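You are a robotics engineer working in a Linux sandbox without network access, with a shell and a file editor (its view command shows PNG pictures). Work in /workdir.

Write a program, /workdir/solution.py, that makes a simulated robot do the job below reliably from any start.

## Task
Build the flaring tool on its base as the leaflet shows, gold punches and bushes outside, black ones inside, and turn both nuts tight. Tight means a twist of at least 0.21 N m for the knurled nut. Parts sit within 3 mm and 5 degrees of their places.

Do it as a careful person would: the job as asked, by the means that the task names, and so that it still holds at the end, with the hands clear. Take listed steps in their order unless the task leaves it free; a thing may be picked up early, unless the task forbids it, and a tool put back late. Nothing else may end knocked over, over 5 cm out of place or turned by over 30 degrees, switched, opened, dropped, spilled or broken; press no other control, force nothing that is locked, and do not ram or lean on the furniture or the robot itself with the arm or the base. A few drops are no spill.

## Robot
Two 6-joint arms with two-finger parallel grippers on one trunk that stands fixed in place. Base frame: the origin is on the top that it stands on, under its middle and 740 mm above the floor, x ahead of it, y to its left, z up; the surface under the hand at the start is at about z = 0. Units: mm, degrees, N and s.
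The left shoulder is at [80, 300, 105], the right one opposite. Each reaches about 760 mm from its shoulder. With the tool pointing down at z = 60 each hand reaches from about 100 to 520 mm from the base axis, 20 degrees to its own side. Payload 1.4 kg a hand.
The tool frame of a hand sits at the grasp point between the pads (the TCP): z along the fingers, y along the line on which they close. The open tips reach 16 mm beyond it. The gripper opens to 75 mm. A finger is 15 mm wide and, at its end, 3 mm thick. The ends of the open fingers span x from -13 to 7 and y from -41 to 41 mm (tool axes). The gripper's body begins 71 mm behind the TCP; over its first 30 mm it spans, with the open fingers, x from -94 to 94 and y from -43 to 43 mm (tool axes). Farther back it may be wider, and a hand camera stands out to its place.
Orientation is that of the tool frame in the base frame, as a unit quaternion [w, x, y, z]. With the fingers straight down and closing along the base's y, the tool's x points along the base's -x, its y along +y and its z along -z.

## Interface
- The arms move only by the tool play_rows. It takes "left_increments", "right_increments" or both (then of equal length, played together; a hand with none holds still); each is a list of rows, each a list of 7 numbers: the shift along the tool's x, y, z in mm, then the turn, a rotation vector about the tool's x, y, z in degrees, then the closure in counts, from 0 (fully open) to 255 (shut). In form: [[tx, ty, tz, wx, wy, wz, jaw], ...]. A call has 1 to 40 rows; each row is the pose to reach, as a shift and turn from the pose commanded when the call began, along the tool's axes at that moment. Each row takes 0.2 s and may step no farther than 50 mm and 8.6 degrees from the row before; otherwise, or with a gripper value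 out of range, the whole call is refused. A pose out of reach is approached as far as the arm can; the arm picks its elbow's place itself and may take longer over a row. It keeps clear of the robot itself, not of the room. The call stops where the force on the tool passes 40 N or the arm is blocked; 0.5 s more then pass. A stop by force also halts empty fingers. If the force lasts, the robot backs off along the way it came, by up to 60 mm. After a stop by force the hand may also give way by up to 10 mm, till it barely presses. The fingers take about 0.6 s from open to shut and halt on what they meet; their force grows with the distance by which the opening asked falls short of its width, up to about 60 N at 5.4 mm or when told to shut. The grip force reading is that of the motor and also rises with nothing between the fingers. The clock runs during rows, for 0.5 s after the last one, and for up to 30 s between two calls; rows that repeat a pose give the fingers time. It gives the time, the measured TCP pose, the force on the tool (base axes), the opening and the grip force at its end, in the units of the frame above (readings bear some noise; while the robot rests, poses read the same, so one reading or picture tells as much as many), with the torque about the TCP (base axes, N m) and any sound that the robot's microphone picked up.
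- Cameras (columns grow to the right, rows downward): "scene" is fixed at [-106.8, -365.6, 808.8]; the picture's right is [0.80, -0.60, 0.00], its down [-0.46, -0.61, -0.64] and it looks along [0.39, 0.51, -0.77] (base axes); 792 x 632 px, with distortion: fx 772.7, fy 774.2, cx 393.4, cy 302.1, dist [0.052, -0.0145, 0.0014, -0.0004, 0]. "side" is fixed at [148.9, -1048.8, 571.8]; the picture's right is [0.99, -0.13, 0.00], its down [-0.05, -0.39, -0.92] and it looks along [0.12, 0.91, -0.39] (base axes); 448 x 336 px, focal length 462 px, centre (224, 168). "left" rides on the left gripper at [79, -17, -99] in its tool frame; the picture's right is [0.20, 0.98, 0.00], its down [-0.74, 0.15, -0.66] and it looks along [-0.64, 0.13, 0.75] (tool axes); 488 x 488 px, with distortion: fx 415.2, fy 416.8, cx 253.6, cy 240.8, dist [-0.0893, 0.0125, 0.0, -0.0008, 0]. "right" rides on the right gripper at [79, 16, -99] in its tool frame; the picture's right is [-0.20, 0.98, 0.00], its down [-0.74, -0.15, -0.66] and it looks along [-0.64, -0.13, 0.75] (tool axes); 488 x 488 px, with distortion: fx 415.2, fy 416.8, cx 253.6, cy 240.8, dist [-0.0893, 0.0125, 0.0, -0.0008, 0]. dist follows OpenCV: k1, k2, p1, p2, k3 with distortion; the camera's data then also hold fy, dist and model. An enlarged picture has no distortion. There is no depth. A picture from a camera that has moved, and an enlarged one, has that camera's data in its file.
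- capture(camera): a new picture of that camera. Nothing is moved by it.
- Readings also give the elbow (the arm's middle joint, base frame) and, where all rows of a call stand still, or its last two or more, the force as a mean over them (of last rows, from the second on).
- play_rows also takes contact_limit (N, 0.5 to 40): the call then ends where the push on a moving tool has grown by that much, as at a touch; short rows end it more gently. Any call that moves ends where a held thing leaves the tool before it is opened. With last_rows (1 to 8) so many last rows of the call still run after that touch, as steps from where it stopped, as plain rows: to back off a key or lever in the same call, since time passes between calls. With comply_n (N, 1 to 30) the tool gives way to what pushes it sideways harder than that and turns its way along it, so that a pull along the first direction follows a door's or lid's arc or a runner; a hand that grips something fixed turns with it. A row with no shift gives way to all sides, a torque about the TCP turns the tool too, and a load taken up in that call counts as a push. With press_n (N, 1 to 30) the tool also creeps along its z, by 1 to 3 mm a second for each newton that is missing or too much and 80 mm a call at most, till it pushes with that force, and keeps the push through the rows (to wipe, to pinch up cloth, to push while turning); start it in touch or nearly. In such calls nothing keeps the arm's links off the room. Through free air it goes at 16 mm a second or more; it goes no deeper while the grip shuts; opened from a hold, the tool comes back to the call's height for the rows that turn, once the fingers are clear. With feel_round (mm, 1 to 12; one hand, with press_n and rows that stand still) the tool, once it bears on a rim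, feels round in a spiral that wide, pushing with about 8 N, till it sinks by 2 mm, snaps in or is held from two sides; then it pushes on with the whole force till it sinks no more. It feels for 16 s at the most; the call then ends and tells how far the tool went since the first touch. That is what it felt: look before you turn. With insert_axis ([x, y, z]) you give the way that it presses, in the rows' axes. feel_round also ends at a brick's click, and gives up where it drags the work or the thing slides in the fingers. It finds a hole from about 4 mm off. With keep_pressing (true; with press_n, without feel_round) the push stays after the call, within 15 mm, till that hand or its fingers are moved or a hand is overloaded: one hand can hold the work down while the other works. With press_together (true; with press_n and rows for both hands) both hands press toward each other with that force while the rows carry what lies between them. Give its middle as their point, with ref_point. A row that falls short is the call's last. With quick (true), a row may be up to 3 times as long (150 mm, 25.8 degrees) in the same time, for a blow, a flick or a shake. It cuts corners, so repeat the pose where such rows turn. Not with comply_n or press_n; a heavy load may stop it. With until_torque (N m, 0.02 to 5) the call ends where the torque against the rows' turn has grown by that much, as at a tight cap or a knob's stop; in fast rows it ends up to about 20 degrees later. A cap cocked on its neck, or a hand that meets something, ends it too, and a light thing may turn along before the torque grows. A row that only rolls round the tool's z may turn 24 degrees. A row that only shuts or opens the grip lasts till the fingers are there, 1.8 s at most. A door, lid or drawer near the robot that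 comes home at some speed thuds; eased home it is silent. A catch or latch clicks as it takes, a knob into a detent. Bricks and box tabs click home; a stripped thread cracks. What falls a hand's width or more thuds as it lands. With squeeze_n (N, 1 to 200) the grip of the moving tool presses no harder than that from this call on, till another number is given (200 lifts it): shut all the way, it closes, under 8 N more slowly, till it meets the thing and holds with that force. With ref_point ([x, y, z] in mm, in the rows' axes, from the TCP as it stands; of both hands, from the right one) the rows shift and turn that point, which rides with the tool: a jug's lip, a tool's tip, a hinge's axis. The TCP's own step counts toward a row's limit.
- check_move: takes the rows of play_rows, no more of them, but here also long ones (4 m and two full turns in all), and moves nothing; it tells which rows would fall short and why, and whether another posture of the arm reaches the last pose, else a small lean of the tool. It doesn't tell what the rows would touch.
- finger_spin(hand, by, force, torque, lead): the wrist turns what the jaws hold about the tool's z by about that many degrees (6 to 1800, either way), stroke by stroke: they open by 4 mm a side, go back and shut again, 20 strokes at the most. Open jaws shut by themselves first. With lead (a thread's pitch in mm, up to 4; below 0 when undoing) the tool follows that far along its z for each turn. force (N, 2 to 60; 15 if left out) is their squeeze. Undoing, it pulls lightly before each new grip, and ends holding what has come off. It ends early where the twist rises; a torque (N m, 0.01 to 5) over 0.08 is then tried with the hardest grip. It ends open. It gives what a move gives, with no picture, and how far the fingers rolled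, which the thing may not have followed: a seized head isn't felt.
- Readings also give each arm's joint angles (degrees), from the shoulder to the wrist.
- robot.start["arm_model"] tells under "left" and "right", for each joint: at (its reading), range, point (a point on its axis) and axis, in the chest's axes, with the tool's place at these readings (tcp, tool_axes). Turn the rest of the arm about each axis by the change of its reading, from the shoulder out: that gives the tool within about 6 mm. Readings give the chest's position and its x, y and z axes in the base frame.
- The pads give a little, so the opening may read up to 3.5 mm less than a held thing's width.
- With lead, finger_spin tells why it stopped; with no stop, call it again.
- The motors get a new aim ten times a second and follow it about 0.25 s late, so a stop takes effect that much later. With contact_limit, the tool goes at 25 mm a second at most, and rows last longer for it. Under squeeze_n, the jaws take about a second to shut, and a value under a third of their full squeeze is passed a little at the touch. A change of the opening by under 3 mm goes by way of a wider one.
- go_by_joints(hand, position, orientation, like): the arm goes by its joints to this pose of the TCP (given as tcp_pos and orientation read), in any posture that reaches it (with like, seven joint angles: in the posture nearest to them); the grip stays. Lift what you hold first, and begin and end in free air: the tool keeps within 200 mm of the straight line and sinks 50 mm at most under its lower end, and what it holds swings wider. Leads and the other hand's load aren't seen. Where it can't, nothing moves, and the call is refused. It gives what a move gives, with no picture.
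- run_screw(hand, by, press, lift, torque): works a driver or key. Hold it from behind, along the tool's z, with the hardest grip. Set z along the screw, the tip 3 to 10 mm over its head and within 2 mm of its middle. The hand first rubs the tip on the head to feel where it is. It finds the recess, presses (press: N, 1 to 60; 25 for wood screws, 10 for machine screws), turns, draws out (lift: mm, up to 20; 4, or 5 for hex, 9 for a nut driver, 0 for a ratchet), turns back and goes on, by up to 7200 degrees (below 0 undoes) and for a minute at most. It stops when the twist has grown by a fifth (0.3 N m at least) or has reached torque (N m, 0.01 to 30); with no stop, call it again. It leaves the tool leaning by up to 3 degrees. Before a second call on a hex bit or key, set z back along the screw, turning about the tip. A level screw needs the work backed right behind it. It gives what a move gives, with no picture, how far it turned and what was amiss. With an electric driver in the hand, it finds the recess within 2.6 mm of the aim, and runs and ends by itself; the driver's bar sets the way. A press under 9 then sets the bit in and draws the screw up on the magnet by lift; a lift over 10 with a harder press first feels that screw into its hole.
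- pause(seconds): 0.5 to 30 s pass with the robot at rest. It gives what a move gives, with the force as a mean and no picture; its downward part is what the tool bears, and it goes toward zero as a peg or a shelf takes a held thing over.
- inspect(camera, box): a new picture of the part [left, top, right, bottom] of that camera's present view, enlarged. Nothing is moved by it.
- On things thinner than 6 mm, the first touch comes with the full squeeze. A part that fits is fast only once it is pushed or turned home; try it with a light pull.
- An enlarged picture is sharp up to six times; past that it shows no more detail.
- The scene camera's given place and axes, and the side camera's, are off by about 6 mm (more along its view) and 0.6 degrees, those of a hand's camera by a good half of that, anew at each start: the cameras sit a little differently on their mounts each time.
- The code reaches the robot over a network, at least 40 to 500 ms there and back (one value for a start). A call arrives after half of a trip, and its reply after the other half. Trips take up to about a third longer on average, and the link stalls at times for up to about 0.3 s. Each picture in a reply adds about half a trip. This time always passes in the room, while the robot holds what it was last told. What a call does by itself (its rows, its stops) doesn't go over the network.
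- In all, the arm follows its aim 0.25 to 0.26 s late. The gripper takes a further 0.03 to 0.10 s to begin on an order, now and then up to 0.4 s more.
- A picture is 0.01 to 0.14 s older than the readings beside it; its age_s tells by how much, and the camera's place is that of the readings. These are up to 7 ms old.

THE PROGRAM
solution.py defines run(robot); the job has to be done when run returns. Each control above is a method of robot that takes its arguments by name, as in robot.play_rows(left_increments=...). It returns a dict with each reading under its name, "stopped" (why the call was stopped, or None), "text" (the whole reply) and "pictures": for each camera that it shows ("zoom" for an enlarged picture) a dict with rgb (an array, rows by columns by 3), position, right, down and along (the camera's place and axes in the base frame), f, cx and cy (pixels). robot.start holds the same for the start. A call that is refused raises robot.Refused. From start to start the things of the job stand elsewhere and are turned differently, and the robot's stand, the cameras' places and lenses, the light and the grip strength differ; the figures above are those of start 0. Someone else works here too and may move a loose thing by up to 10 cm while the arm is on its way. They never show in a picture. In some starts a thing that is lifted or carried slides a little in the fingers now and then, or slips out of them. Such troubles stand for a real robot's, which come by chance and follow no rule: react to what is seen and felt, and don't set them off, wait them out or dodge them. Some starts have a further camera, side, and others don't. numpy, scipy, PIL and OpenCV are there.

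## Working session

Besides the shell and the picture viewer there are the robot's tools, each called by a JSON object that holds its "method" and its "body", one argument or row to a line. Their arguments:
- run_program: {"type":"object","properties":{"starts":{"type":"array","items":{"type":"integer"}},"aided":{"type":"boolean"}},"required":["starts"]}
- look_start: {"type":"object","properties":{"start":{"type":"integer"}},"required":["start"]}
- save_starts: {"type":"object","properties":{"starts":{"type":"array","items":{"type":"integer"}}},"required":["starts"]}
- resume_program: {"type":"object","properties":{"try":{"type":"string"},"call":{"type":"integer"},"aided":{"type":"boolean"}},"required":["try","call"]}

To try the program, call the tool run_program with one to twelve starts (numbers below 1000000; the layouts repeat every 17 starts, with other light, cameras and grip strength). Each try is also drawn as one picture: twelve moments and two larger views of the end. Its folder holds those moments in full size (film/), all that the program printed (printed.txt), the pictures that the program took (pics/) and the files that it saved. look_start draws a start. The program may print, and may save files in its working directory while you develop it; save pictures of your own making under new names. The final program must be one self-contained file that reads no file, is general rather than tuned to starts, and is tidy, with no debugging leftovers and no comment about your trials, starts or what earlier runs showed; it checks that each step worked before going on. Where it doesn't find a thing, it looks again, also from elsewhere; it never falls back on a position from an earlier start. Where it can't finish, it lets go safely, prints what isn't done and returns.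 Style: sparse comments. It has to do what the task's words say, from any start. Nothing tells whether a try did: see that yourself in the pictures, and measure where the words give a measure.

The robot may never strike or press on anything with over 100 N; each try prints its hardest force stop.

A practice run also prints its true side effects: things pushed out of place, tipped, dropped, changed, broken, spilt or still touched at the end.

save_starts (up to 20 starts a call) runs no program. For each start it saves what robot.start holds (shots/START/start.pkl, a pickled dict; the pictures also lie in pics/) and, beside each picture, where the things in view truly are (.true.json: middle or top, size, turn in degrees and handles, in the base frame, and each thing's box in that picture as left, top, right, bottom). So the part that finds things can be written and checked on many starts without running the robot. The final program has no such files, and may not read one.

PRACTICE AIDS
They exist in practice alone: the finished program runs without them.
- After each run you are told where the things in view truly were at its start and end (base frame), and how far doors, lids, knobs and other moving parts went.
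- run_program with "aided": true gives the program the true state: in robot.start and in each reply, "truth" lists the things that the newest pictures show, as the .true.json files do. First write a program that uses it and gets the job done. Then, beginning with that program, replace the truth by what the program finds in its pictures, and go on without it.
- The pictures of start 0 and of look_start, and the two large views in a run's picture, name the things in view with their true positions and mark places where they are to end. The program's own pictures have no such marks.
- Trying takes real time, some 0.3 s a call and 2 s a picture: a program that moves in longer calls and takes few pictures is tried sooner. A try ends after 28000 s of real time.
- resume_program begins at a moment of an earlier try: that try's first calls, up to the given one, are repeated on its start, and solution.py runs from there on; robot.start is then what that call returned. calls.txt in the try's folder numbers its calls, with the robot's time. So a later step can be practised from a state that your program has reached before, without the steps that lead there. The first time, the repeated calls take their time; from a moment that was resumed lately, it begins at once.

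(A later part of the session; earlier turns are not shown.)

```bash
cd /workdir; cat src/l_skills.py
```

```text
from k_moves import *


# ---------------------------------------------------------------- picking and placing

DITHERS = [(0, 0), (0, 0), (1.5, 0), (-1.5, 0), (0, 1.2), (0, -1.2), (3, 0), (-3, 0)]
PITCH = np.array([0.0, 1.0, 0.0])


def see_held(bench, arm):
    """Measures how the part sits between the fingers; tells whether it has shifted much."""
    thing, before = arm.held, arm.grasp
    if arm.width < 2:
        raise Trouble("the %s has slipped out" % thing.shape.name)
    thing.T = arm.pose @ arm.grasp
    view = arm.look_at(thing)
    thing.T, view.mask, fits = view.tool @ arm.grasp, 0 * view.mask, []
    for spread, search, most in (((1.5, 0.3, 0.8, 0.7, 2, 0.7), 5, 3), ((6, 0.4, 4, 1, 8, 1), 18, 30)):
        fits.append(Fit(view, [thing], spread, arm.hand_solids(view.tool) + bench.room(), view.tool[:3, :3], 1.5, search,
                        spins(PITCH, most, 3)))
        if fits[0].support > 0.68:
            break
    fit = fits[-1] if fits[-1].support > fits[0].support + 0.08 else fits[0]
    if fit.support > 0.45:
        thing.T, arm.grasp = fit.T, inv(view.tool) @ fit.T
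    arm.load = np.c_[apply(arm.grasp, thing.shape.spheres[:, :3]), thing.shape.spheres[:, 3]]
    return norm(apply(arm.grasp, thing.shape.hull) - apply(before, thing.shape.hull), axis=1).max() > 4


def see_base(bench, arm, search=0.0, but=None):
    """How the base seems moved, seen from where the arm is."""
    group = [t for t in bench.group(bench.base) if t is not but]
    others = bench.room(*group) + (arm.held.solids() if arm.held else [])
    return Fit(arm.look(), group, (3, 3, 1, 0.3, 0.3, 1), others, reach=3, search=search, keep=2)


def check_colour(bench, view, thing):
    for family in (BUSH, PUNCH):
        if thing.shape in family.values():
            share = {s: colour_share(view, Thing(s, thing.T), bench.room(thing)) for s in family.values()}
            log('  colour', thing.shape.name, [round(v, 2) for v in share.values()])
            if max(share.values()) > share[thing.shape] + 0.3:
                thing.shape = max(share, key=share.get)
                raise Trouble("this is a %s" % thing.shape.name)


def go_above(bench, stop):
    bench.park(bench.other(stop.arm))
    if not stop.arm.held:
        stop.arm.jaw = jaw_counts(stop.width)
    bench.go(stop.arm, stop.arm.solve(shift(z=stop.rise) @ stop.tool), hold=3)


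def close_on(arm, shape, width, **options):
    arm.set_jaws(0, **options)
    arm.play([arm.aim] * 2)
    log('  grip', arm.width)
    if abs(arm.width - shape.width + 1.5) > 3.5:
        arm.set_jaws(width, squeeze_n=200)
        raise Trouble("the jaws did not close on the %s" % shape.name)


def pick(bench, thing, stop):
    arm, shape, tool = stop.arm, thing.shape, stop.tool
    go_above(bench, stop)
    spread = (5, 5, 0.7, 0.7, 0.7, 4) if shape.round else (1.5, 1.5, 1.5, 0.4, 0.4, 0.6)
    for search, height in ((12 if shape.round else 5, 22), (4, 1)):
        view = bench.tinted(arm.look_at(thing, search + 8), arm.name, False)
        fit = Fit(view, [thing], spread, bench.room(thing), search=search, tries=spins(UP, 12 * lies(shape, thing.T), 4))
        if fit.support > 0.45:
            thing.T, tool = fit.T, fit.move @ tool
        elif height > 1:
            forget(bench, thing)
            raise Trouble("the %s is not where it was" % shape.name)
        if height > 1:
            check_colour(bench, view, thing)
            stopped = arm.slide(shift(z=height) @ tool, 14)
        else:
            stopped = arm.slide(shift(z=height) @ tool, 5, contact_limit=16)
        if stopped and arm.pose[2, 3] > tool[2, 3] + 3:
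            raise Trouble("the fingers met something beside the %s" % shape.name)
    arm.settle(tool, 0.7, 4)
    log('  at', twist(inv(tool) @ arm.pose))
    close_on(arm, shape, stop.width)
    slip = inv(arm.pose) @ tool
    arm.held, arm.grasp = thing, shift(slip[0, 3], 0, slip[2, 3]) @ inv(stop.tool) @ stop.part
    thing.on, arm.load = arm, None
    if arm.slide(shift(z=stop.rise) @ arm.pose, 10):
        raise Trouble("the %s did not come up" % shape.name)
    see_held(bench, arm)


def stop_at(site):
    return site.best(0) or site.best(0, -0.9)


def let_go(bench, arm, stop, T, on=None):
    thing = arm.held
    arm.set_jaws(stop.width)
    arm.play([arm.aim] * 2)
    thing.T, thing.on, arm.held, arm.load = T, on, None, None
    arm.slide(shift(z=max(30, stop.rise - stop.drop)) @ arm.pose, 12)


def find_spot(bench, arm, wanted, avoid):
    """Where to put the held part; at worst it is set down as it is held, to settle by itself."""
    thing = arm.held
    spots = (T for tilt in stable_tilts(thing) + [angle(arm.grasp[:3, 2], -UP)]
             for T in free_spots(bench, thing, tilt, [arm], avoid)[:100])
    for T in itertools.chain(wanted, spots):
        stop = stop_at(spot_site(bench, arm, thing, arm.grasp[None], T, (0, 4)))
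        if stop:
            return stop
    raise Trouble("no place to lay down the %s" % thing.shape.name)


def lay_down(bench, arm, wanted=()):
    """Sets the held part on bare table, at the wanted place if that can be done."""
    thing, taken = arm.held, []
    for _ in range(4):
        stop = find_spot(bench, arm, () if taken else wanted, taken)
        go_above(bench, stop)
        see_held(bench, arm)
        tool = shift(z=stop.drop) @ stop.part @ inv(arm.grasp)
        if not arm.slide(shift(z=8) @ tool, 5, contact_limit=16):
            arm.slide(shift(z=-1.5) @ tool, 3, contact_limit=10)
        if arm.width < 2:
            raise Trouble("the %s has slipped out" % thing.shape.name)
        if arm.pose[2, 3] < tool[2, 3] + 6:
            break
        arm.slide(shift(z=stop.rise) @ tool, 10)
        taken.append(rod(stop.part[:3, 3], stop.part[:3, 3] + UP, 50))
    else:
        raise Trouble("the %s meets something wherever it is put" % thing.shape.name)
    let_go(bench, arm, stop, shift(*((arm.pose @ arm.grasp)[:2, 3] - stop.part[:2, 3])) @ stop.part)
    thing.staged += 1
    if thing.shape.round:
        fit = Fit(arm.look_at(thing, 30), [thing], (8, 8, 0.7, 0.7, 0.7, 12), bench.room(thing), search=20,
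                  tries=spins(UP, 32 * lies(thing.shape, thing.T), 4))
        if fit.support < 0.45:
            forget(bench, thing)
            raise Trouble("the %s did not stay where it was put" % thing.shape.name)
        thing.T = fit.T


def insert(bench, arm, seat, stop, dither):
    """Lowers the held part through its gates, with a fresh look at the base before each; tells whether it got home."""
    def tool(level):
        return aside @ move @ shift(z=level) @ stop.part @ inv(arm.grasp)

    def height():
        return (arm.pose @ arm.grasp)[2, 3] - (move @ stop.part)[2, 3]

    def look(search):
        arm.held.T = arm.pose @ arm.grasp
        fit = see_base(bench, arm, search)
        if fit.support < 0.4:
            raise Trouble("the base is not where it was")
        return fit.move

    def push(goal, enough):
        """Presses down; if the part sticks, stirs it round under that pressure."""
        for radius in (0, 1.3, 2.6):
            a = np.radians(np.arange(0, 451, 45))
            r = radius * np.minimum(1, np.minimum(a, a[::-1]))
            poses = shift(r * np.cos(a), r * np.sin(a)) @ tool(goal) if radius else tool(
                np.linspace(height(), goal, int(abs(height() - goal) / 3) + 2)[1:])
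            arm.play(list(arm.as_read(arm.solve(poses)) + trim), contact_limit=16)
            log('  push', radius, round(goal, 1), round(height(), 1), (arm.pose - tool(goal))[:2, 3], arm.reply[arm.name + '_contact_force'])
            if height() < enough:
                return True
        return False

    trim, across = np.zeros(6), unit(arm.pose[:2, 1])
    aside, move = shift(*(dither[0] * across[::-1] * (1, -1) + dither[1] * across)), look(10)
    for gate in seat.gates:
        arm.creep(tool(gate + np.array([7, 4.5] if height() > gate + 7 else [4.5])), trim, contact_limit=16)
        move = look(6)
        arm.creep(tool(gate + np.array([3, 2, 1])), trim, contact_limit=16)
        log('  at gate', gate, round(height() - gate, 1), (arm.pose - tool(gate))[:2, 3], trim)
        if not push(max(gate - 9, stop.drop - 1.5), max(gate - 4.5, stop.drop + 2)):
            return False
    push(stop.drop - 1.5, stop.drop + 2)
    if norm(apply(move, bench.base.centre) - bench.base.centre) > 2.5:
        T = move @ bench.base.T
        bench.relocate(bench.base, flat(*T[:2, 3], 0, heading(T[:2, 0])))
    return True


def see_seated(bench, arm, thing, here):
    """How far above its place on the base a part is seen, or None; the first look may be from where the hand is."""
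    sights, seen = [], None
    for look in range(3):
        if look or not here:
            sights.append(bench.look_from(arm, thing.centre, (200, 240, 280), lambda s: 3 * abs(angle(s, UP) - 50) + sum(
                2 * np.maximum(60 - angle(s, earlier), 0) for earlier in sights if earlier is not None)))
        base = see_base(bench, arm, 8, but=thing)
        fit = Fit(base.view, [Thing(thing.shape, base.move @ thing.T)], (0.3, 0.3, 8, 0.5, 0.5, 0.5),
                  [s.moved(base.move) for s in solids_of(base.things)], reach=2, search=20)
        if fit.support > 0.5 and fit.covariance[2, 2] < 1 and norm(fit.x[:2]) < 1.5 and fit.x[2] > -3.5:
            seen = fit.x[2]
            if abs(seen) < 2:
                break
    return seen


def fit_in(bench, arm, seat):
    thing, name = arm.held, seat.shape.name
    for dither in DITHERS:
        stop = stop_at(seat_site(bench, arm, thing, arm.grasp[None], seat))
        if stop is None:
            raise Trouble("the %s cannot be fitted as it is held" % name)
        log('  place', stop.cost, stop.drop, arm.solve(stop.tool))
        go_above(bench, stop)
        if not see_held(bench, arm):
            if insert(bench, arm, seat, stop, dither):
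                break
            arm.slide(shift(z=(shift(z=stop.rise) @ stop.tool)[2, 3] - arm.pose[2, 3]) @ arm.pose, 6)
    else:
        raise Trouble("the %s does not go in" % name)
    let_go(bench, arm, stop, bench.base.T @ seat.T, bench.base)
    height = see_seated(bench, arm, thing, True)
    if height is None:
        forget(bench, thing)
        raise Trouble("the %s is not in its place" % name)
    if height > 2.5:
        thing.T, thing.on = shift(z=height) @ thing.T, None
        raise Trouble("the %s has not gone home" % name)
    seat.thing = thing


def drag(bench, stop, pull, way):
    """Slides the base over the table by one of its posts."""
    arm = stop.arm
    go_above(bench, stop)
    fit = see_base(bench, arm, 12)
    tool = fit.move @ stop.tool
    if fit.support < 0.45 or arm.slide(tool, 5, contact_limit=16):
        raise Trouble("the base is not where it was")
    close_on(arm, GUIDE, stop.width, squeeze_n=25)
    arm.slide(pull @ arm.pose, 7)
    log('  dragged', (arm.pose - pull @ tool)[:3, 3], arm.reply[arm.name + '_contact_force'])
    share = norm((arm.pose - tool)[:2, 3]) / norm(pull[:2, 3])
    bench.relocate(bench.base, way[round(min(share, 1) * (len(way) - 1))])
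    arm.set_jaws(stop.width + 10, squeeze_n=200)
    arm.slide(shift(z=stop.rise) @ arm.pose, 10)
    if not look_over(bench, bench.base, 30):
        raise Trouble("the base is not where it was drawn to")


TWIST, LEAD = 0.45, 1.5


def see_nut(bench, arm, seat, search):
    nut = seat.thing
    view = arm.look_at(nut, search + 6)
    view.mask[:] = 0
    fit = Fit(view, [nut], (search / 3, search / 3, 2, 0.3, 0.3, 0.1), arm.hand_solids(view.tool) + bench.room(nut),
              search=search)
    if fit.support < 0.4:
        seat.thing = None
        forget(bench, nut)
        raise Trouble("the nut is not where it was")
    nut.T = shift(*fit.T[:3, 3])
    return nut.T[2, 3]


def turn_nut(bench, seat, floor):
    """Turns a nut down to a height, or until two strokes running end against its twist; gives the angle turned."""
    def grip(a=0.0):
        return shift(*nut.T[:2, 3], nut.T[2, 3] - 0.5) @ turn(2, yaw - a) @ inv(NUT_HOLD)

    def arc(start, end, lead):
        return arm.solve(np.array([shift(z=-lead * a / 360) @ grip(a)
                                   for a in np.linspace(start, end, int(abs(end - start) / 4) + 2)[1:]]))

    nut, seat.tight = seat.thing, False
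    arm, yaw, span = plan_strokes(bench, nut.centre)
    if span < 30:
        raise Trouble("no arm can turn this nut")
    bench.park(bench.other(arm))
    arm.jaw, stops, total, history = jaw_counts(NUT.width + 12), 0, 0, []
    bench.go(arm, arm.solve(shift(z=18) @ grip()), hold=3)
    while not seat.tight:
        z = see_nut(bench, arm, seat, 6 if history else 14)
        low = z < NUT_END + 2
        stalled = stops > 4 or any(total - then > 700 and above - z < 1.2 for then, above in history)
        history.append((total, z))
        if z < floor + 0.25 or (stalled and low):
            seat.tight = stalled
            break
        if stalled:
            if z > NUT_START - 1.5:
                seat.thing = nut.on = None
            raise Trouble("the nut does not run down")
        arm.slide(grip(), 4)
        arm.settle(grip(), 1.0, 2)
        close_on(arm, NUT, NUT.width + 12)
        stopped = arm.follow(arc(0, min(span, (z - floor) * 360 / LEAD + 20), LEAD), hold=0,
                             degrees=2.5 if stops else 4 if low else 7.6, until_torque=TWIST)
        turned = (yaw - heading((arm.pose @ NUT_HOLD)[:2, 0]) + 30) % 360 - 30
        log('  stroke', nut.T[:3, 3], round(turned), stopped and stopped[:60])
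        stops = stops + 1 if stopped and turned < 40 else int(bool(stopped))
        total, seat.tight = total + turned, low and stops > 1
        arm.set_jaws(NUT.width + 12)
        arm.follow(arc(turned, 0, 0), hold=2)
    arm.slide(shift(z=25) @ grip(), 8)
    return total


def tighten(bench, seats):
    """The backing plate rocks on the punches, so the nuts go down in turns until neither turns any more."""
    for seat, other in [seats, seats[::-1]] * 7:
        checkpoint(bench)
        floor = -np.inf if other.tight else min(other.thing.T[2, 3] - 1.2, NUT_END + 1)
        if turn_nut(bench, seat, floor) > 90:
            other.tight = False
        log('  nuts', [(round(s.thing.T[2, 3], 1), s.tight) for s in seats])
        if seat.tight and other.tight:
            return
    raise Trouble("the nuts do not get tight")
```

```bash
cd /workdir; cat src/a_geo.py src/b_shapes.py; cat dev/devrun.py
```

```text
import copy
import functools
import itertools

import cv2
import numpy as np
from numpy.linalg import inv, norm
from scipy.spatial.transform import Rotation


# ---------------------------------------------------------------- geometry (mm, degrees)

def shift(x=0.0, y=0.0, z=0.0):
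    x, y, z = np.broadcast_arrays(x, y, z)
    T = np.tile(np.eye(4), x.shape + (1, 1))
    T[..., 0, 3], T[..., 1, 3], T[..., 2, 3] = x, y, z
    return T


def turn(axis, angle):
    a = np.radians(angle)
    i, j = (axis + 1) % 3, (axis + 2) % 3
    T = np.tile(np.eye(4), np.shape(a) + (1, 1))
    T[..., i, i] = T[..., j, j] = np.cos(a)
    T[..., j, i], T[..., i, j] = np.sin(a), -np.sin(a)
    return T


def frame(R, p):
    T = np.eye(4)
    T[:3, :3], T[:3, 3] = R, p
    return T


def flat(x, y, z, yaw):
    return shift(x, y, z) @ turn(2, yaw)


def from_twist(v):
    return frame(Rotation.from_rotvec(v[3:], degrees=True).as_matrix(), v[:3])


def twist(T):
    return np.concatenate([T[..., :3, 3], Rotation.from_matrix(T[..., :3, :3]).as_rotvec(degrees=True)], -1)


def apply(T, P):
    return np.asarray(P, float) @ np.swapaxes(T[..., :3, :3], -1, -2) + (
        T[..., None, :3, 3] if T.ndim > 2 else T[:3, 3])


def unit(v):
    return v / np.maximum(norm(v, axis=-1, keepdims=True), 1e-12)


def heading(v):
    return np.degrees(np.arctan2(v[..., 1], v[..., 0]))


def angle(a, b):
    return np.degrees(np.arccos(np.clip((unit(a) * unit(b)).sum(-1), -1, 1)))


def wrap(a, period=360):
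    return (a + period / 2) % period - period / 2


def grid(*axes):
    return np.array(list(itertools.product(*axes)), float).T


def along(a, b):
    """A frame midway between two points whose z runs from the first to the second."""
    z = unit(b - a)
    x = unit(np.cross(z, np.eye(3)[np.argmin(abs(z))]))
    return frame(np.stack([x, np.cross(z, x), z], 1), (a + b) / 2)


UP = np.array([0.0, 0.0, 1.0])
DOWN = turn(1, 180)


class Solid:
    """A box, or a cylinder about its z axis."""

    def __init__(self, T, half, rounded=False):
        self.T, self.half, self.rounded = T, np.array(half, float), rounded
        self.extent = abs(T[:3, :3]) @ self.half

    def moved(self, T):
        return Solid(T @ self.T, self.half, self.rounded)

    def local(self, P):
        return (P - self.T[:3, 3]) @ self.T[:3, :3]

    def distance(self, P):
        L = self.local(P)
        d = abs(L) - self.half
        if self.rounded:
            d = np.stack([np.hypot(L[..., 0], L[..., 1]) - self.half[0], d[..., 2]], -1)
        return norm(np.maximum(d, 0), axis=-1) + np.minimum(d.max(-1), 0)

    def blocks(self, P, eye, shrink=0.0):
        o = self.local(P)
        d = self.local(eye) - o
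        d = np.where(abs(d) < 1e-9, 1e-9, d)
        half = self.half - shrink
        a, b = (-half - o) / d, (half - o) / d
        near, far = np.minimum(a, b).max(-1), np.maximum(a, b).min(-1)
        if self.rounded:
            dd = (d[..., :2] ** 2).sum(-1)
            mid = -(o[..., :2] * d[..., :2]).sum(-1) / dd
            w = np.sqrt(np.maximum(mid ** 2 - ((o[..., :2] ** 2).sum(-1) - half[0] ** 2) / dd, 0))
            near, far = np.maximum(near, mid - w), np.minimum(far, mid + w)
        return np.maximum(near, 0) < np.minimum(far, 1)

    def corners(self):
        if self.rounded:
            a, z = grid(np.arange(16) * np.pi / 8, (-1, 1))
            return apply(self.T, np.stack([np.cos(a), np.sin(a), z], 1) * self.half)
        return apply(self.T, grid((-1, 1), (-1, 1), (-1, 1)).T * self.half)


def box(lo, hi):
    lo, hi = np.array(lo, float), np.array(hi, float)
    return Solid(shift(*(lo + hi) / 2), (hi - lo) / 2)


def rod(a, b, r):
    a, b = np.array(a, float), np.array(b, float)
    return Solid(along(a, b), (r, r, norm(b - a) / 2), True)


def clearance(P, radii, solids, cap=12.0, floor=0.0):
    """Least gap between each set of spheres P[i] and the solids or the table."""
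    gap = np.minimum((P[..., 2] - radii - floor).min(-1), cap)
    reach = radii.max() + cap
    lo, hi = P.min(1) - reach, P.max(1) + reach
    for s in solids:
        c = s.T[:3, 3]
        rows = np.flatnonzero(((c + s.extent > lo) & (c - s.extent < hi)).all(1) & (gap > -1))
        if len(rows):
            i, j = np.nonzero(P[rows, :, 2] < c[2] + s.extent[2] + radii + cap)
            np.minimum.at(gap, rows[i], s.distance(P[rows[i], j]) - radii[j])
    return gap
from a_geo import *


# ---------------------------------------------------------------- the parts

class Shape:
    """Boxes, turned bodies (x, y, profile of radius and height), holes (x, y, z, radius, chamfer), printed lines."""

    def __init__(self, name, colour, boxes=(), turned=(), holes=(), lines=(), pitch=0.25):
        self.name, self.colour, self.pitch, self.holes = name, colour, pitch, holes
        self.solids = [box(lo, hi) for lo, hi in boxes]
        self.barrels = []
        edges = []
        for lo, hi in boxes:
            for k, si, sj in itertools.product(range(3), (0, 1), (0, 1)):
                i, j = (k + 1) % 3, (k + 2) % 3
                t = np.arange(lo[k] + 1, hi[k] - 1, pitch)
                P = np.zeros((len(t), 3))
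                P[:, k], P[:, i], P[:, j] = t, (lo, hi)[si][i], (lo, hi)[sj][j]
                e = np.eye(3)
                edges.append(np.stack(np.broadcast_arrays(P, e[k], e[i] * (2 * si - 1), e[j] * (2 * sj - 1)), 1))
        for x, y, profile in turned:
            p = np.array(profile, float)
            d = unit(np.diff(p, axis=0))
            for k in range(1, len(p) - 1):
                if d[k - 1, 0] * d[k, 1] > d[k - 1, 1] * d[k, 0]:
                    edges.append(self.circle(x, y, *p[k], (d[k - 1, 1], -d[k - 1, 0]), (d[k, 1], -d[k, 0])))
                else:
                    edges.append(self.circle(x, y, *p[k], *[(1, 0)] * 2))
            for k in range(1, len(p) - 2):
                (r, z0), (r1, z1) = p[k], p[k + 1]
                if r == r1 and z1 - z0 > 2:
                    self.barrels.append((x, y, r, z0, z1))
                    self.solids.append(rod((x, y, p[k - 1, 1]), (x, y, p[k + 2, 1]), r))
        for x, y, z, r, chamfer in holes:
            edges.append(self.circle(x, y, r + chamfer, z, (0, 1), (0, 1)))
            if chamfer:
                edges.append(self.circle(x, y, r, z - chamfer, (-0.6, 0.8), (-0.6, 0.8)))
        for a, b in np.array(lines, float):
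            P = np.linspace(a, b, int(norm(b - a) / pitch))
            edges.append(np.stack(np.broadcast_arrays(P, unit(b - a), UP, UP), 1))
        self.edges = np.concatenate(edges)
        self.hull = np.concatenate([s.corners() for s in self.solids])
        self.lo, self.hi = self.hull.min(0), self.hull.max(0)
        self.round, self.width = not boxes, 2 * self.hi[1]

    def circle(self, x, y, r, z, *normals):
        a = np.arange(0, 2 * np.pi, self.pitch / r)
        e = np.stack([np.cos(a), np.sin(a), 0 * a], 1)
        return np.stack([e * r + (x, y, z), np.cross(UP, e)] + [e * u + UP * v for u, v in normals], 1)

    def outline(self, eye, spacing):
        """Points and tangents of the edges that face an eye."""
        E = self.edges[::max(1, round(spacing / self.pitch))]
        sight = unit(eye - E[:, 0])
        E = E[((E[:, 2:] * sight[:, None]).sum(-1) > 0.03).any(1)]
        P, tangent = [E[:, 0]], [E[:, 1]]
        for x, y, r, z0, z1 in self.barrels:
            far, z = np.hypot(eye[0] - x, eye[1] - y), np.arange(z0 + 0.5, z1 - 0.3, spacing)
            for a in np.arctan2(eye[1] - y, eye[0] - x) + np.arccos(min(r / far, 1)) * np.array([-1, 1]):
                P.append(np.stack(np.broadcast_arrays(x + r * np.cos(a), y + r * np.sin(a), z), 1))
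                tangent.append(np.tile(UP, (len(z), 1)))
        return np.concatenate(P), np.concatenate(tangent)


def pin(name, colour, side, grip, bore=(), shank=0):
    """A turned part; side lists radius and height from the bottom up, grip is where the jaws take it."""
    top = side[-1][1]
    shape = Shape(name, colour, turned=[(0, 0, [(0, 0)] + side + [(0, top)])], holes=[(0, 0, top, *bore)] if bore else [])
    shape.grip, shape.shank = grip, shank
    shape.spheres = np.c_[shape.hull[::2] * (0.95, 0.95, 1), np.full(len(shape.hull) // 2, 1.5)]
    return shape


def plate(name, colour, size, holes, turned=()):
    x, y, z = size
    shape = Shape(name, colour, [((-x / 2, -y / 2, 0), (x / 2, y / 2, z))], turned,
                  [(s * u, 0, z, r, 0.9) for u, r in holes for s in (-1, 1)], pitch=0.5)
    shape.grip = z / 2
    shape.spheres = grid(np.linspace(3 - x / 2, x / 2 - 3, int(x / 10)), np.linspace(3 - y / 2, y / 2 - 3, 5),
                         [4.5], [5]).T
    return shape


POST, PIN, OUTER, INNER, POST_TOP = 80, 50, 33, 11, 117
BASE = plate("base", "black", (200, 90, 22), [(PIN, 5.15)],
             [(s * POST, 0, [(0, 22), (7, 22), (7, 97), (5, 98.8), (5, 114.5), (4, POST_TOP), (0, POST_TOP)])
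              for s in (-1, 1)])
DIE_PLATE = plate("die plate", "steel", (120, 40, 14), [(PIN, 5.15), (OUTER, 5.15), (INNER, 5.15)])
PUNCH_PLATE = plate("punch plate", "red", (196, 44, 14), [(POST, 7.3), (OUTER, 4.15), (INNER, 4.15)])
BACKING_PLATE = plate("backing plate", "steel", (196, 44, 8), [(POST, 7.3)])
DOWEL = pin("dowel", "steel", [(3.85, 0), (5, 1.15), (5, 38.85), (3.85, 40)], 32, shank=16)
COLLAR = pin("collar", "gold", [(14, 0), (14, 9.5), (13.5, 10)], 5.5, (7.25, 0.9))
SPRING = pin("spring", "blue", [(12.5, 0), (12.5, 2.2), (12, 2.2), (12, 35.8), (12.5, 35.8), (12.5, 38)], 27, (7.5, 0))
NUT = pin("nut", "black", [(10.4, 0), (10.4, 5), (15.6, 5), (15.6, 16)], 10.5, (5.2, 0.9))
BUSH = {c: pin(c + " bush", c, [(4.2, 0), (5, 0.8), (5, 13), (7, 13), (7, 22.2), (6.2, 23)], 18.5, (1.3, 0), 13)
        for c in ("gold", "black")}
PUNCH = {c: pin(c + " punch", c, [(0.5, 0), (1.5, 1.9), (1.5, 12.3), (2.6, 12.3), (4, 13.5), (4, 30), (6, 30),
                                  (6, 39.2), (5.2, 40)], 35, shank=30) for c in ("gold", "black")}
GUIDE = pin("guide post", "steel", [(7, 0), (7, 97)], 58)
PLATES = [DIE_PLATE, PUNCH_PLATE, BACKING_PLATE]
PINS = [DOWEL, COLLAR, SPRING, NUT, *BUSH.values(), *PUNCH.values()]
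BOARD = Shape("board", "wood", [((-104, -104, 0), (104, 104, 35))], pitch=0.5,
              turned=[(x, s * y, [(0, 35), (r, 35), (r, 40), (r - 1, 41), (0, 41)])
                      for x, y, r in ((26, 26, 6), (78, 26, 6), (78, 78, 4)) for s in (-1, 1)],
              holes=[(-26, y, 35, 4.2, 0.9) for y in (-78, -26, 26, 78)] + [(26, y, 35, 5.2, 0.9) for y in (-78, 78)])
BOARD_STOCK = ([(BUSH["gold" if y > 0 else "black"], -78, y, 22) for y in (-78, -26, 26, 78)]
               + [(shape, x, s * y, 35) for shape, x, y in ((COLLAR, 26, 26), (SPRING, 78, 26), (NUT, 78, 78))
                  for s in (-1, 1)])
RACK = Shape("rack", "wood", [((-118, -105, 0), (118, 105, 11))] + [((-118, y - 6, 11), (118, y + 6, 22)) for y in (-25, 25)],
             pitch=0.5)
LEAFLET = Shape("leaflet", "paper", [((0, -209, -2), (298, 209, 0))], pitch=1.0,
                lines=[((8, y, 0), (268, y, 0)) for y in (-199, -100, 0, 100, 199)]
                + [((x, -199, 0), (x, 199, 0)) for x in (8, 95, 182, 268)])
LEAFLET_SLANT = turn(1, -60.5)


class Thing:
    staged = 0

    def __init__(self, shape, T, on=None):
        self.shape, self.T, self.on = shape, T, on

    @property
    def centre(self):
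        return apply(self.T, (self.shape.lo + self.shape.hi) / 2)

    def solids(self):
        return [s.moved(self.T) for s in self.shape.solids]


def lies(shape, T):
    return shape.round and abs(T[2, 2]) < 0.94


def solids_of(things):
    return [s for t in things for s in t.solids()]
"""dev only: logging of fits and moves, truth seeding"""
import sys,os,time,traceback; sys.path[:0]=['/workdir/dev','/workdir/src']
from truth import *
import c_vision
from draw import draw
np.set_printoptions(linewidth=200,suppress=True,precision=1)
LOG=open('log.txt','a'); T0=time.time(); N=[0]; ROBOT=[None]
def log(*a): print('%4d %4d'%(time.time()-T0,ROBOT[0].t if ROBOT[0] else 0),*a,file=LOG,flush=True)
CAP=[4200]
class Spy:
    def __init__(s,r): s.r=r; s.start=r.start; s.Refused=r.Refused; s.t=0; s.n=int(os.environ.get('N0',0)); ROBOT[0]=s; s.views=[]
    def __getattr__(s,k):
        f=getattr(s.r,k)
        def g(**kw):
            if time.time()-T0>CAP[0]: raise TimeoutError('dev cap')
            o=f(**kw); s.n+=1; s.t=o.get('time_s',s.t)
            if o.get('stopped'): log('   STOP',k,s.n,o['stopped'])
            if k=='finger_spin' or 'sound' in o.get('text','').lower() or any(w in o.get('text','') for w in('click','thud','crack','slid','left the','out of reach','short')): log('   TEXT',s.n,' | '.join(l for l in o['text'].split('\n') if not l.startswith(('left_','right_','chest','time_s')))[:400],o.get('left_joint angles'),o.get('right_joint angles'))
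            return o
        return g
PEND=[]
def flush_pics():
    views=[]
    for f in PEND:
        if not any(f.view.rgb is v.rgb for v in views): views.append(f.view)
    for v in views:
        os.makedirs('fits',exist_ok=True); n=getattr(v,'number',0)
        cv2.imwrite('fits/%04d.jpg'%n,draw(v,PEND,1.5 if v.size[0]<600 else 1,mask=False),[1,85])
        d={k:x for k,x in vars(v).items() if k not in('tone','fields','shades','arm','rgb','mask')}
        with open('fits/%04d.pkl'%n,'wb') as o: _P(o).dump((d,cv2.imencode('.png',v.rgb)[1],[f.args for f in PEND if f.view.rgb is v.rgb]))
    PEND.clear()
def load_fits(f):
    d,png,args=load(f); v=c_vision.View.__new__(c_vision.View); vars(v).update(d); v.rgb=cv2.imdecode(png,1)
    v.tone=cv2.GaussianBlur(16*np.sqrt(v.rgb.astype(np.float32)+8),(0,0),0.7); v.mask=cv2.imdecode(args[0][0],0); return v,[a[1:] for a in args]
_init=c_vision.Fit.__init__; _vinit=c_vision.View.__init__
def vinit(s,*a,**k):
    flush_pics(); _vinit(s,*a,**k); s.number=ROBOT[0].n if ROBOT[0] else 0
def init(s,view,things,*a,**k):
    if not QUIET[0]: s.args=(cv2.imencode('.png',view.mask)[1],[Thing(t.shape,t.T) for t in things],a,k)
    _init(s,view,things,*a,**k)
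    if not QUIET[0]:
        if PEND and PEND[-1].view.rgb is not view.rgb: flush_pics()
        PEND.append(s)
        log('   fit#%d %-13s sup %.2f sc %.2f n %d'%(getattr(view,'number',0),getattr(things[0].shape,'name','tips'),s.support,s.score,s.count),s.x,np.sqrt(np.diag(s.covariance))[:3].round(2))
QUIET=[False]
c_vision.Fit.__init__=init; c_vision.View.__init__=vinit
def start_number(): return int(os.getcwd().split('start')[-1].split('_')[0])
import builtins; builtins.log=log
def seed(bench):
    from b_shapes import BOARD,BASE,RACK,Thing,BOARD_STOCK
    L=layout(start_number()); B=board_pose(L)
    bench.board=Thing(BOARD,B); bench.base=Thing(BASE,base_pose(L)); bench.things=[bench.board,bench.base]
    bench.things+=[Thing(sh,B@shift(x,y,z),bench.board) for sh,x,y,z in BOARD_STOCK]
    for t in L:
        sh=NAMES[t['name']]
        if sh in (DOWEL,DIE_PLATE,PUNCH_PLATE,BACKING_PLATE): bench.things.append(Thing(sh,flat(*t['centre'],t['yaw'])@shift(z=-sh.hi[2]/2)))
        if sh is BACKING_PLATE:
            for s in (-1,1):
                T=flat(*t['centre'][:2],0,t['yaw'])@shift(y=90*s)
                if T[0,3]<t['centre'][0]: bench.things.append(Thing(RACK,T@turn(2,90)))
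    bench.walls=[box((600,-400,0),(900,500,300)),box((-300,max(B[1,3]+340,500),0),(900,1200,900))]
import b_shapes
SHAPES={s.name:s for s in list(vars(b_shapes).values())+list(b_shapes.BUSH.values())+list(b_shapes.PUNCH.values()) if isinstance(s,b_shapes.Shape)}
class _P(pickle.Pickler):
    def persistent_id(s,o):
        if isinstance(o,b_shapes.Shape): return o.name
        if isinstance(o,Spy): return 'robot'
class _U(pickle.Unpickler):
    def persistent_load(s,k): return ROBOT[0] if k=='robot' else SHAPES[k]
def save(o,name=None):
    os.makedirs('state',exist_ok=True)
    with open(name or 'state/%d.pkl'%ROBOT[0].n,'wb') as f: _P(f).dump(o)
def load(f): return _U(open(f,'rb')).load()
RESUME=[None]
def checkpoint(bench): flush_pics(); save(bench); log('checkpoint',ROBOT[0].n)
def resumed(bench):
    if RESUME[0]:
        b=load(RESUME[0]); b.steps=getattr(b,'steps',bench.steps); return b
    return bench
builtins.checkpoint=checkpoint; builtins.resumed=resumed
```

```bash
cd /workdir; cat src/c_vision.py src/f_calib.py
```

```text
from b_shapes import *


# ---------------------------------------------------------------- pictures and model fitting

def camera_pose(picture):
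    u, _, vt = np.linalg.svd(np.array([picture["right"], picture["down"], picture["along"]], float).T)
    return frame(u @ vt, picture["position"])


class View:
    def __init__(self, picture, T=None):
        self.T = camera_pose(picture) if T is None else T
        self.f = np.array([picture["f"], picture.get("fy", picture["f"])])
        self.c = np.array([picture["cx"], picture["cy"]])
        self.dist, self.arm = picture.get("dist"), None
        self.rgb = np.asarray(picture["rgb"], np.uint8)
        self.size = np.array(self.rgb.shape[1::-1])
        self.mask = np.zeros(self.rgb.shape[:2], np.uint8)

    @property
    def eye(self):
        return self.T[:3, 3]

    def tone(self):
        return cv2.GaussianBlur(16 * np.sqrt(self.rgb.astype(np.float32) + 8), (0, 0), 0.7)

    def lens(self, x):
        if self.dist is not None:
            k1, k2, p1, p2, k3 = self.dist
            a, b = x[..., 0], x[..., 1]
            r = a * a + b * b
            k = 1 + np.minimum(r, 1.5) * (k1 + np.minimum(r, 1.5) * (k2 + r * k3))
            x = np.stack([a * k + 2 * p1 * a * b + p2 * (r + 2 * a * a),
                          b * k + 2 * p2 * a * b + p1 * (r + 2 * b * b)], -1)
        return x * self.f + self.c

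    def project(self, P):
        X = (P - self.eye) @ self.T[:3, :3]
        return self.lens(np.clip(X[..., :2] / np.maximum(X[..., 2:], 1), -6, 6))

    def ray(self, uv):
        x = (uv - self.c) / self.f
        for _ in range(6):
            x = x - (self.lens(x) - uv) / self.f
        return unit(np.concatenate([x, np.ones_like(x[..., :1])], -1) @ self.T[:3, :3].T)

    def ground(self, uv, z=0.0):
        d = self.ray(uv)
        return self.eye + d * (z - self.eye[2]) / np.minimum(d[..., 2:], -0.02)

    def scale(self, point):
        return self.f[0] / norm(point - self.eye)

    def shows(self, uv, border=3):
        ok = ((uv > border) & (uv < self.size - 1 - border)).all(-1)
        ok[ok] = self.mask[uv[ok, 1].astype(int), uv[ok, 0].astype(int)] == 0
        return ok

    def paint(self, hulls, canvas=None):
        """The silhouette of convex bodies, each given by its corners."""
        canvas = np.zeros_like(self.mask) if canvas is None else canvas
        for H in hulls:
            H = H[(H - self.eye) @ self.T[:3, 2] > 8]
            if len(H) > 2:
                cv2.fillConvexPoly(canvas, cv2.convexHull(np.int32(self.project(H) * 4)), 1, shift=2)
        return canvas

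    def filled(self, other):
        """This view with its masked parts taken from another view of the same camera."""
        out = copy.copy(self)
        out.rgb, out.mask = np.where(self.mask[..., None], other.rgb, self.rgb), self.mask & other.mask
        return out

    def cover(self, things):
        return self.paint([s.corners() for s in solids_of(things)])

    def profiles(self, uv, n, reach):
        s = np.arange(-reach - 1, reach + 1.01, 0.5)
        total = 0
        for side in (-1.5, 0, 1.5):
            at = np.float32(uv[:, None] + s[:, None] * n[:, None] + side * (n[:, None, ::-1] * (1, -1)))
            total = total + cv2.remap(self.tone, at[..., 0], at[..., 1], cv2.INTER_LINEAR,
                                      borderMode=cv2.BORDER_REPLICATE) / 3
        return s[1:-1], np.sqrt(((total[:, 2:] - total[:, :-2]) ** 2).mean(2))

    def edge_peaks(self, uv, n, reach):
        s, g = self.profiles(uv, n, np.ceil(reach) + 1)
        left, mid, right = g[:, :-2], g[:, 1:-1], g[:, 2:]
        peak = (mid >= left) & (mid > right) & (mid > 2)
        offset = s[1:-1] + 0.25 * (left - right) / np.minimum(left - 2 * mid + right, -1e-6)
        return np.where(peak, offset, 0), np.where(peak, mid / (mid + 6), 0)


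def hidden(P, eye, solids, shrink=0.0):
    out = np.zeros(len(P), bool)
    if len(P):
        sight = unit(P - eye)
        axis = unit(sight.mean(0))
        cone = angle(sight, axis).max()
        for s in solids:
            to = s.T[:3, 3] - eye
            if angle(to, axis) < cone + 90 * norm(s.half) / norm(to):
                out |= s.blocks(P, eye, shrink)
    return out


def visible_edges(view, things, others=(), pixels=4.0):
    spacing = pixels / view.scale(things[0].centre)
    P, tangent = [], []
    for t in things:
        p, d = t.shape.outline(apply(inv(t.T), view.eye), spacing)
        P.append(apply(t.T, p))
        tangent.append(d @ t.T[:3, :3].T)
    P, tangent = np.concatenate(P), np.concatenate(tangent)
    ok = view.shows(view.project(P))
    P, tangent = P[ok], tangent[ok]
    ok = ~hidden(P + unit(view.eye - P) * 1.2, view.eye, solids_of(things) + list(others), 0.3)
    P, tangent = P[ok], tangent[ok]
    uv = view.project(P)
    return P, uv, unit(view.project(P + 0.05 * tangent) - uv)[:, ::-1] * (-1, 1)


def balance(n):
    """Each edge's direction bin, and a weight that keeps long straight edges from outvoting the rest."""
    bins = np.round(heading(n) / 22.5).astype(int) % 8
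    weight = (np.bincount(bins, minlength=8)[bins] + 4.0) ** -0.7
    return bins, weight / weight.sum()


def best_shifts(view, uv, n, reach, count):
    """The shifts of the picture, within reach, that lay most of these edges on edges."""
    if not hasattr(view, "fields"):
        tone = cv2.GaussianBlur(view.tone, (0, 0), 1.2)
        gx, gy = cv2.Sobel(tone, -1, 1, 0) / 8, cv2.Sobel(tone, -1, 0, 1) / 8
        xx, xy, yy = (gx * gx).mean(2), (gx * gy).mean(2), (gy * gy).mean(2)
        view.fields = [np.where(view.mask, 0.1, (xx * c * c + 2 * xy * c * s + yy * s * s) ** 2 / (xx + yy + 6) ** 2)
                       .astype(np.float32)
                       for c, s in zip(np.cos(np.arange(8) * np.pi / 8), np.sin(np.arange(8) * np.pi / 8))]
    votes = np.zeros((2 * reach + 1,) * 2, np.float32)
    bins, weight = balance(n)
    for k in np.unique(bins):
        field, total = np.pad(view.fields[k], reach, constant_values=0.1), 0 * votes
        for u, v in np.round(uv[bins == k]).astype(int):
            total += field[v:v + 2 * reach + 1, u:u + 2 * reach + 1]
        votes += total * weight[bins == k][0]
    v, u = np.nonzero(votes >= cv2.dilate(votes, np.ones((7, 7))))
    return [(votes[v[k], u[k]], np.array([u[k], v[k]]) - reach) for k in np.argsort(-votes[v, u])[:count]]


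class Fit:
    """Lays the edges of a rigid group of things on the edges in a view.

    spread is the prior spread (or covariance) of a shift and a turn along the given axes; reach is how
    far (mm) the edges may be off. With search (mm), the best few shifts of some tries are each followed up.
    """

    def __init__(self, view, things, spread, others=(), axes=np.eye(3), reach=2.5, search=0.0, tries=(np.zeros(6),),
                 keep=3):
        self.view, self.things, self.others, self.pivot = view, things, others, frame(axes, things[0].centre)
        C = np.diag(np.square(spread, dtype=float)) if np.ndim(spread) == 1 else spread
        starts = self.coarse(search, tries, C[:3, :3], keep) if search else []
        results = [self.refine(x, inv(C), reach) for x in starts or [np.zeros(6)]]
        self.score, self.support, self.x, self.info, self.uv, self.like = max(
            results, key=lambda r: r[0] - 0.003 * r[2] @ inv(C) @ r[2])
        self.move, self.count, self.covariance = self.moved(self.x), len(self.like), inv(self.info + inv(C))
        self.T = self.move @ things[0].T

    def moved(self, x):
        return self.pivot @ from_twist(x) @ inv(self.pivot)

    def edges(self, x, pixels):
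        D = self.moved(x)
        return visible_edges(self.view, [Thing(t.shape, D @ t.T) for t in self.things], self.others, pixels)

    def coarse(self, search, tries, C, keep):
        view, found, starts = self.view, [], []
        for x in tries:
            P, uv, n = self.edges(x, 5)
            if len(P) > 5:
                centre = P.mean(0)
                J = (view.project(centre + self.pivot[:3, :3].T) - view.project(centre)).T
                gain = C @ J.T @ inv(J @ C @ J.T + 0.01 * np.eye(2))
                found += [(votes, x + np.r_[gain @ d, 0, 0, 0])
                          for votes, d in best_shifts(view, uv, n, int(search * view.scale(centre)) + 1, keep)]
        found.sort(key=lambda f: -f[0])
        for votes, x in found:
            if len(starts) < keep and votes > 0.6 * found[0][0] and all(norm(x - s) > 2 for s in starts):
                starts.append(x)
        return starts

    def refine(self, x, prior, reach):
        view, F = self.view, self.pivot
        scale = view.scale(F[:3, 3])
        for shrink in (1, 0.6, 0.35, 0.15, 0):
            P, uv, n = self.edges(x, 4)
            if not len(P):
                return 0.0, 0.0, x, np.zeros((6, 6)), uv, np.zeros(0)
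            width = max(reach * shrink * scale, 1.3, 0.2 * scale)
            offset, strength = view.edge_peaks(uv, n, width)
            P = apply(inv(F @ from_twist(x)), P)
            at = [(view.project(apply(F @ from_twist(x + d), P)) * n).sum(1) for d in np.eye(7, 6, -1) * 0.01]
            J, first = (np.array(at[1:]) - at[0]).T / 0.01, x
            for _ in range(4):
                error = offset - (J @ (x - first))[:, None]
                like = strength * np.exp(-2 * (error / width) ** 2)
                pick = np.arange(len(P)), like.argmax(1)
                weight = like[pick] / (4 + width ** 2 / 2)
                info = (J.T * weight) @ J
                x = x + np.linalg.solve(info + prior, J.T @ (weight * error[pick]) - prior @ x)
        weight = balance(n)[1]
        return weight @ like[pick], weight @ (like[pick] > 0.15), x, info, uv, like[pick]


def spins(axis, most, step=1.5):
    return [np.r_[0, 0, 0, a * unit(axis)] for a in np.linspace(-most, most, 1 + 2 * int(most / step))]
from e_paths import *


# ---------------------------------------------------------------- calibration

ERROR_SPREAD = np.r_[1.2, 1.2, 1.2, 2, 2, 2.5, 0.05, 0.08, 0.5, 0.6, [4.0] * 3, [0.3] * 3, 0.35, 0.35, 2, 2, 0.7]
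ARM_NOISE = np.r_[[0.5] * 3, [0.12] * 3]


class Fingertips:
    """The outline that the two fingers show to their own camera."""
    CORNERS = np.array([(-29.3, 0.8, -10.6), (-14.8, 0, 5.4), (-5.1, 0, 15.6), (5.3, 0, 15.4), (5.4, 2.8, 16),
                        (5.3, 4.8, 5.4), (5.3, 7.4, -9.6)])
    lo = hi = np.array([0, 0, TIP])
    solids = ()

    def __init__(self, width):
        ends = [(self.CORNERS + (0, width / 2, 0)) * (1, s, 1) for s in (-1, 1)]
        self.sides = [(a, b) for e in ends for a, b in zip(e, e[1:])]

    def outline(self, eye, spacing):
        t = np.linspace(0.15, 0.85, 8)[:, None]
        return (np.concatenate([a + (b - a) * t for a, b in self.sides]),
                np.repeat([unit(b - a) for a, b in self.sides], len(t), 0))


def fit_fingertips(view):
    view.mask[:] = 0
    tips = Thing(Fingertips(view.arm.width), view.tool)
    sight = unit(tips.centre - view.eye) @ view.tool[:3, :3]
    return Fit(view, [tips], (8, 8, 8, 0.01, 0.01, 0.01), axes=view.tool[:3, :3], reach=1.0, search=11,
               tries=[np.r_[d * sight, 0, 0, 0] for d in np.arange(-18, 19, 1.5)])


class Calibration:
    """Finds joint offsets, sag and camera mounts from views of things that lie flat on the table."""

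    def __init__(self, arms):
        self.arms, self.marks, self.sights = arms, [], []
        self.centre = {arm: np.zeros(21) for arm in arms}
        self.spread = {arm: ERROR_SPREAD.copy() for arm in arms}

    def set_mount(self, arm, fit):
        arm.errors[10:13] -= twist(inv(fit.pivot) @ fit.move @ fit.pivot)[:3]
        self.centre[arm][10:13], self.spread[arm][10:13] = arm.errors[10:13], 0.05

    def landmark(self, T):
        self.marks.append((twist(T)[[0, 1, 5]],) * 2)
        return len(self.marks) - 1

    def pose(self, mark):
        x, y, yaw = self.marks[mark][1]
        return flat(x, y, 0, yaw)

    def add(self, view, mark, fit):
        seen = fit.move @ fit.pivot
        lever = np.eye(6)
        lever[:3, 3:] = np.radians(np.cross(np.eye(3), seen[:3, 3] - view.tool[:3, 3])).T
        C = inv(fit.info + 1e-3 * np.eye(6)) + lever * ARM_NOISE ** 2 @ lever.T
        self.sights.append((view.arm, view.read, mark, inv(view.T) @ seen, inv(fit.T) @ seen,
                            np.linalg.cholesky(inv(C)).T))

    def misfit(self, x):
        marks = x[42:].reshape(-1, 3)
        out = []
        for arm, errors in zip(self.arms, x[:42].reshape(2, 21)):
            arm.errors = errors
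            own = [s[1:] for s in self.sights if s[0] is arm]
            if own:
                q, mark, seen, offset, weight = map(np.array, zip(*own))
                T = flat(*marks[mark, :2].T, 0, marks[mark, 2]) @ offset
                d = twist(inv(arm.links(q + arm.bend(q))[-1] @ arm.mount @ seen) @ T)
                out.append((weight @ d[..., None])[..., 0])
        return np.concatenate(out)

    def solve(self):
        centre = np.concatenate([self.centre[a] for a in self.arms] + [m[0] for m in self.marks])
        prior = 1 / np.concatenate([self.spread[a] for a in self.arms] + [(15, 15, 2)] * len(self.marks)) ** 2
        x = np.concatenate([a.errors for a in self.arms] + [m[1] for m in self.marks])
        for k in range(4):
            r = self.misfit(x)
            weight = np.repeat(1 / (1 + (r * r).sum(1) / 30) if k else np.ones(len(r)), 6)
            J = np.stack([(self.misfit(x + d) - r).ravel() for d in np.eye(len(x)) * 1e-3], 1) / 1e-3
            x = x - np.linalg.solve(J.T * weight @ J + np.diag(prior), J.T @ (weight * r.ravel()) + prior * (x - centre))
        self.marks = [(m[0], now) for m, now in zip(self.marks, x[42:].reshape(-1, 3))]
        return self.misfit(x)
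```

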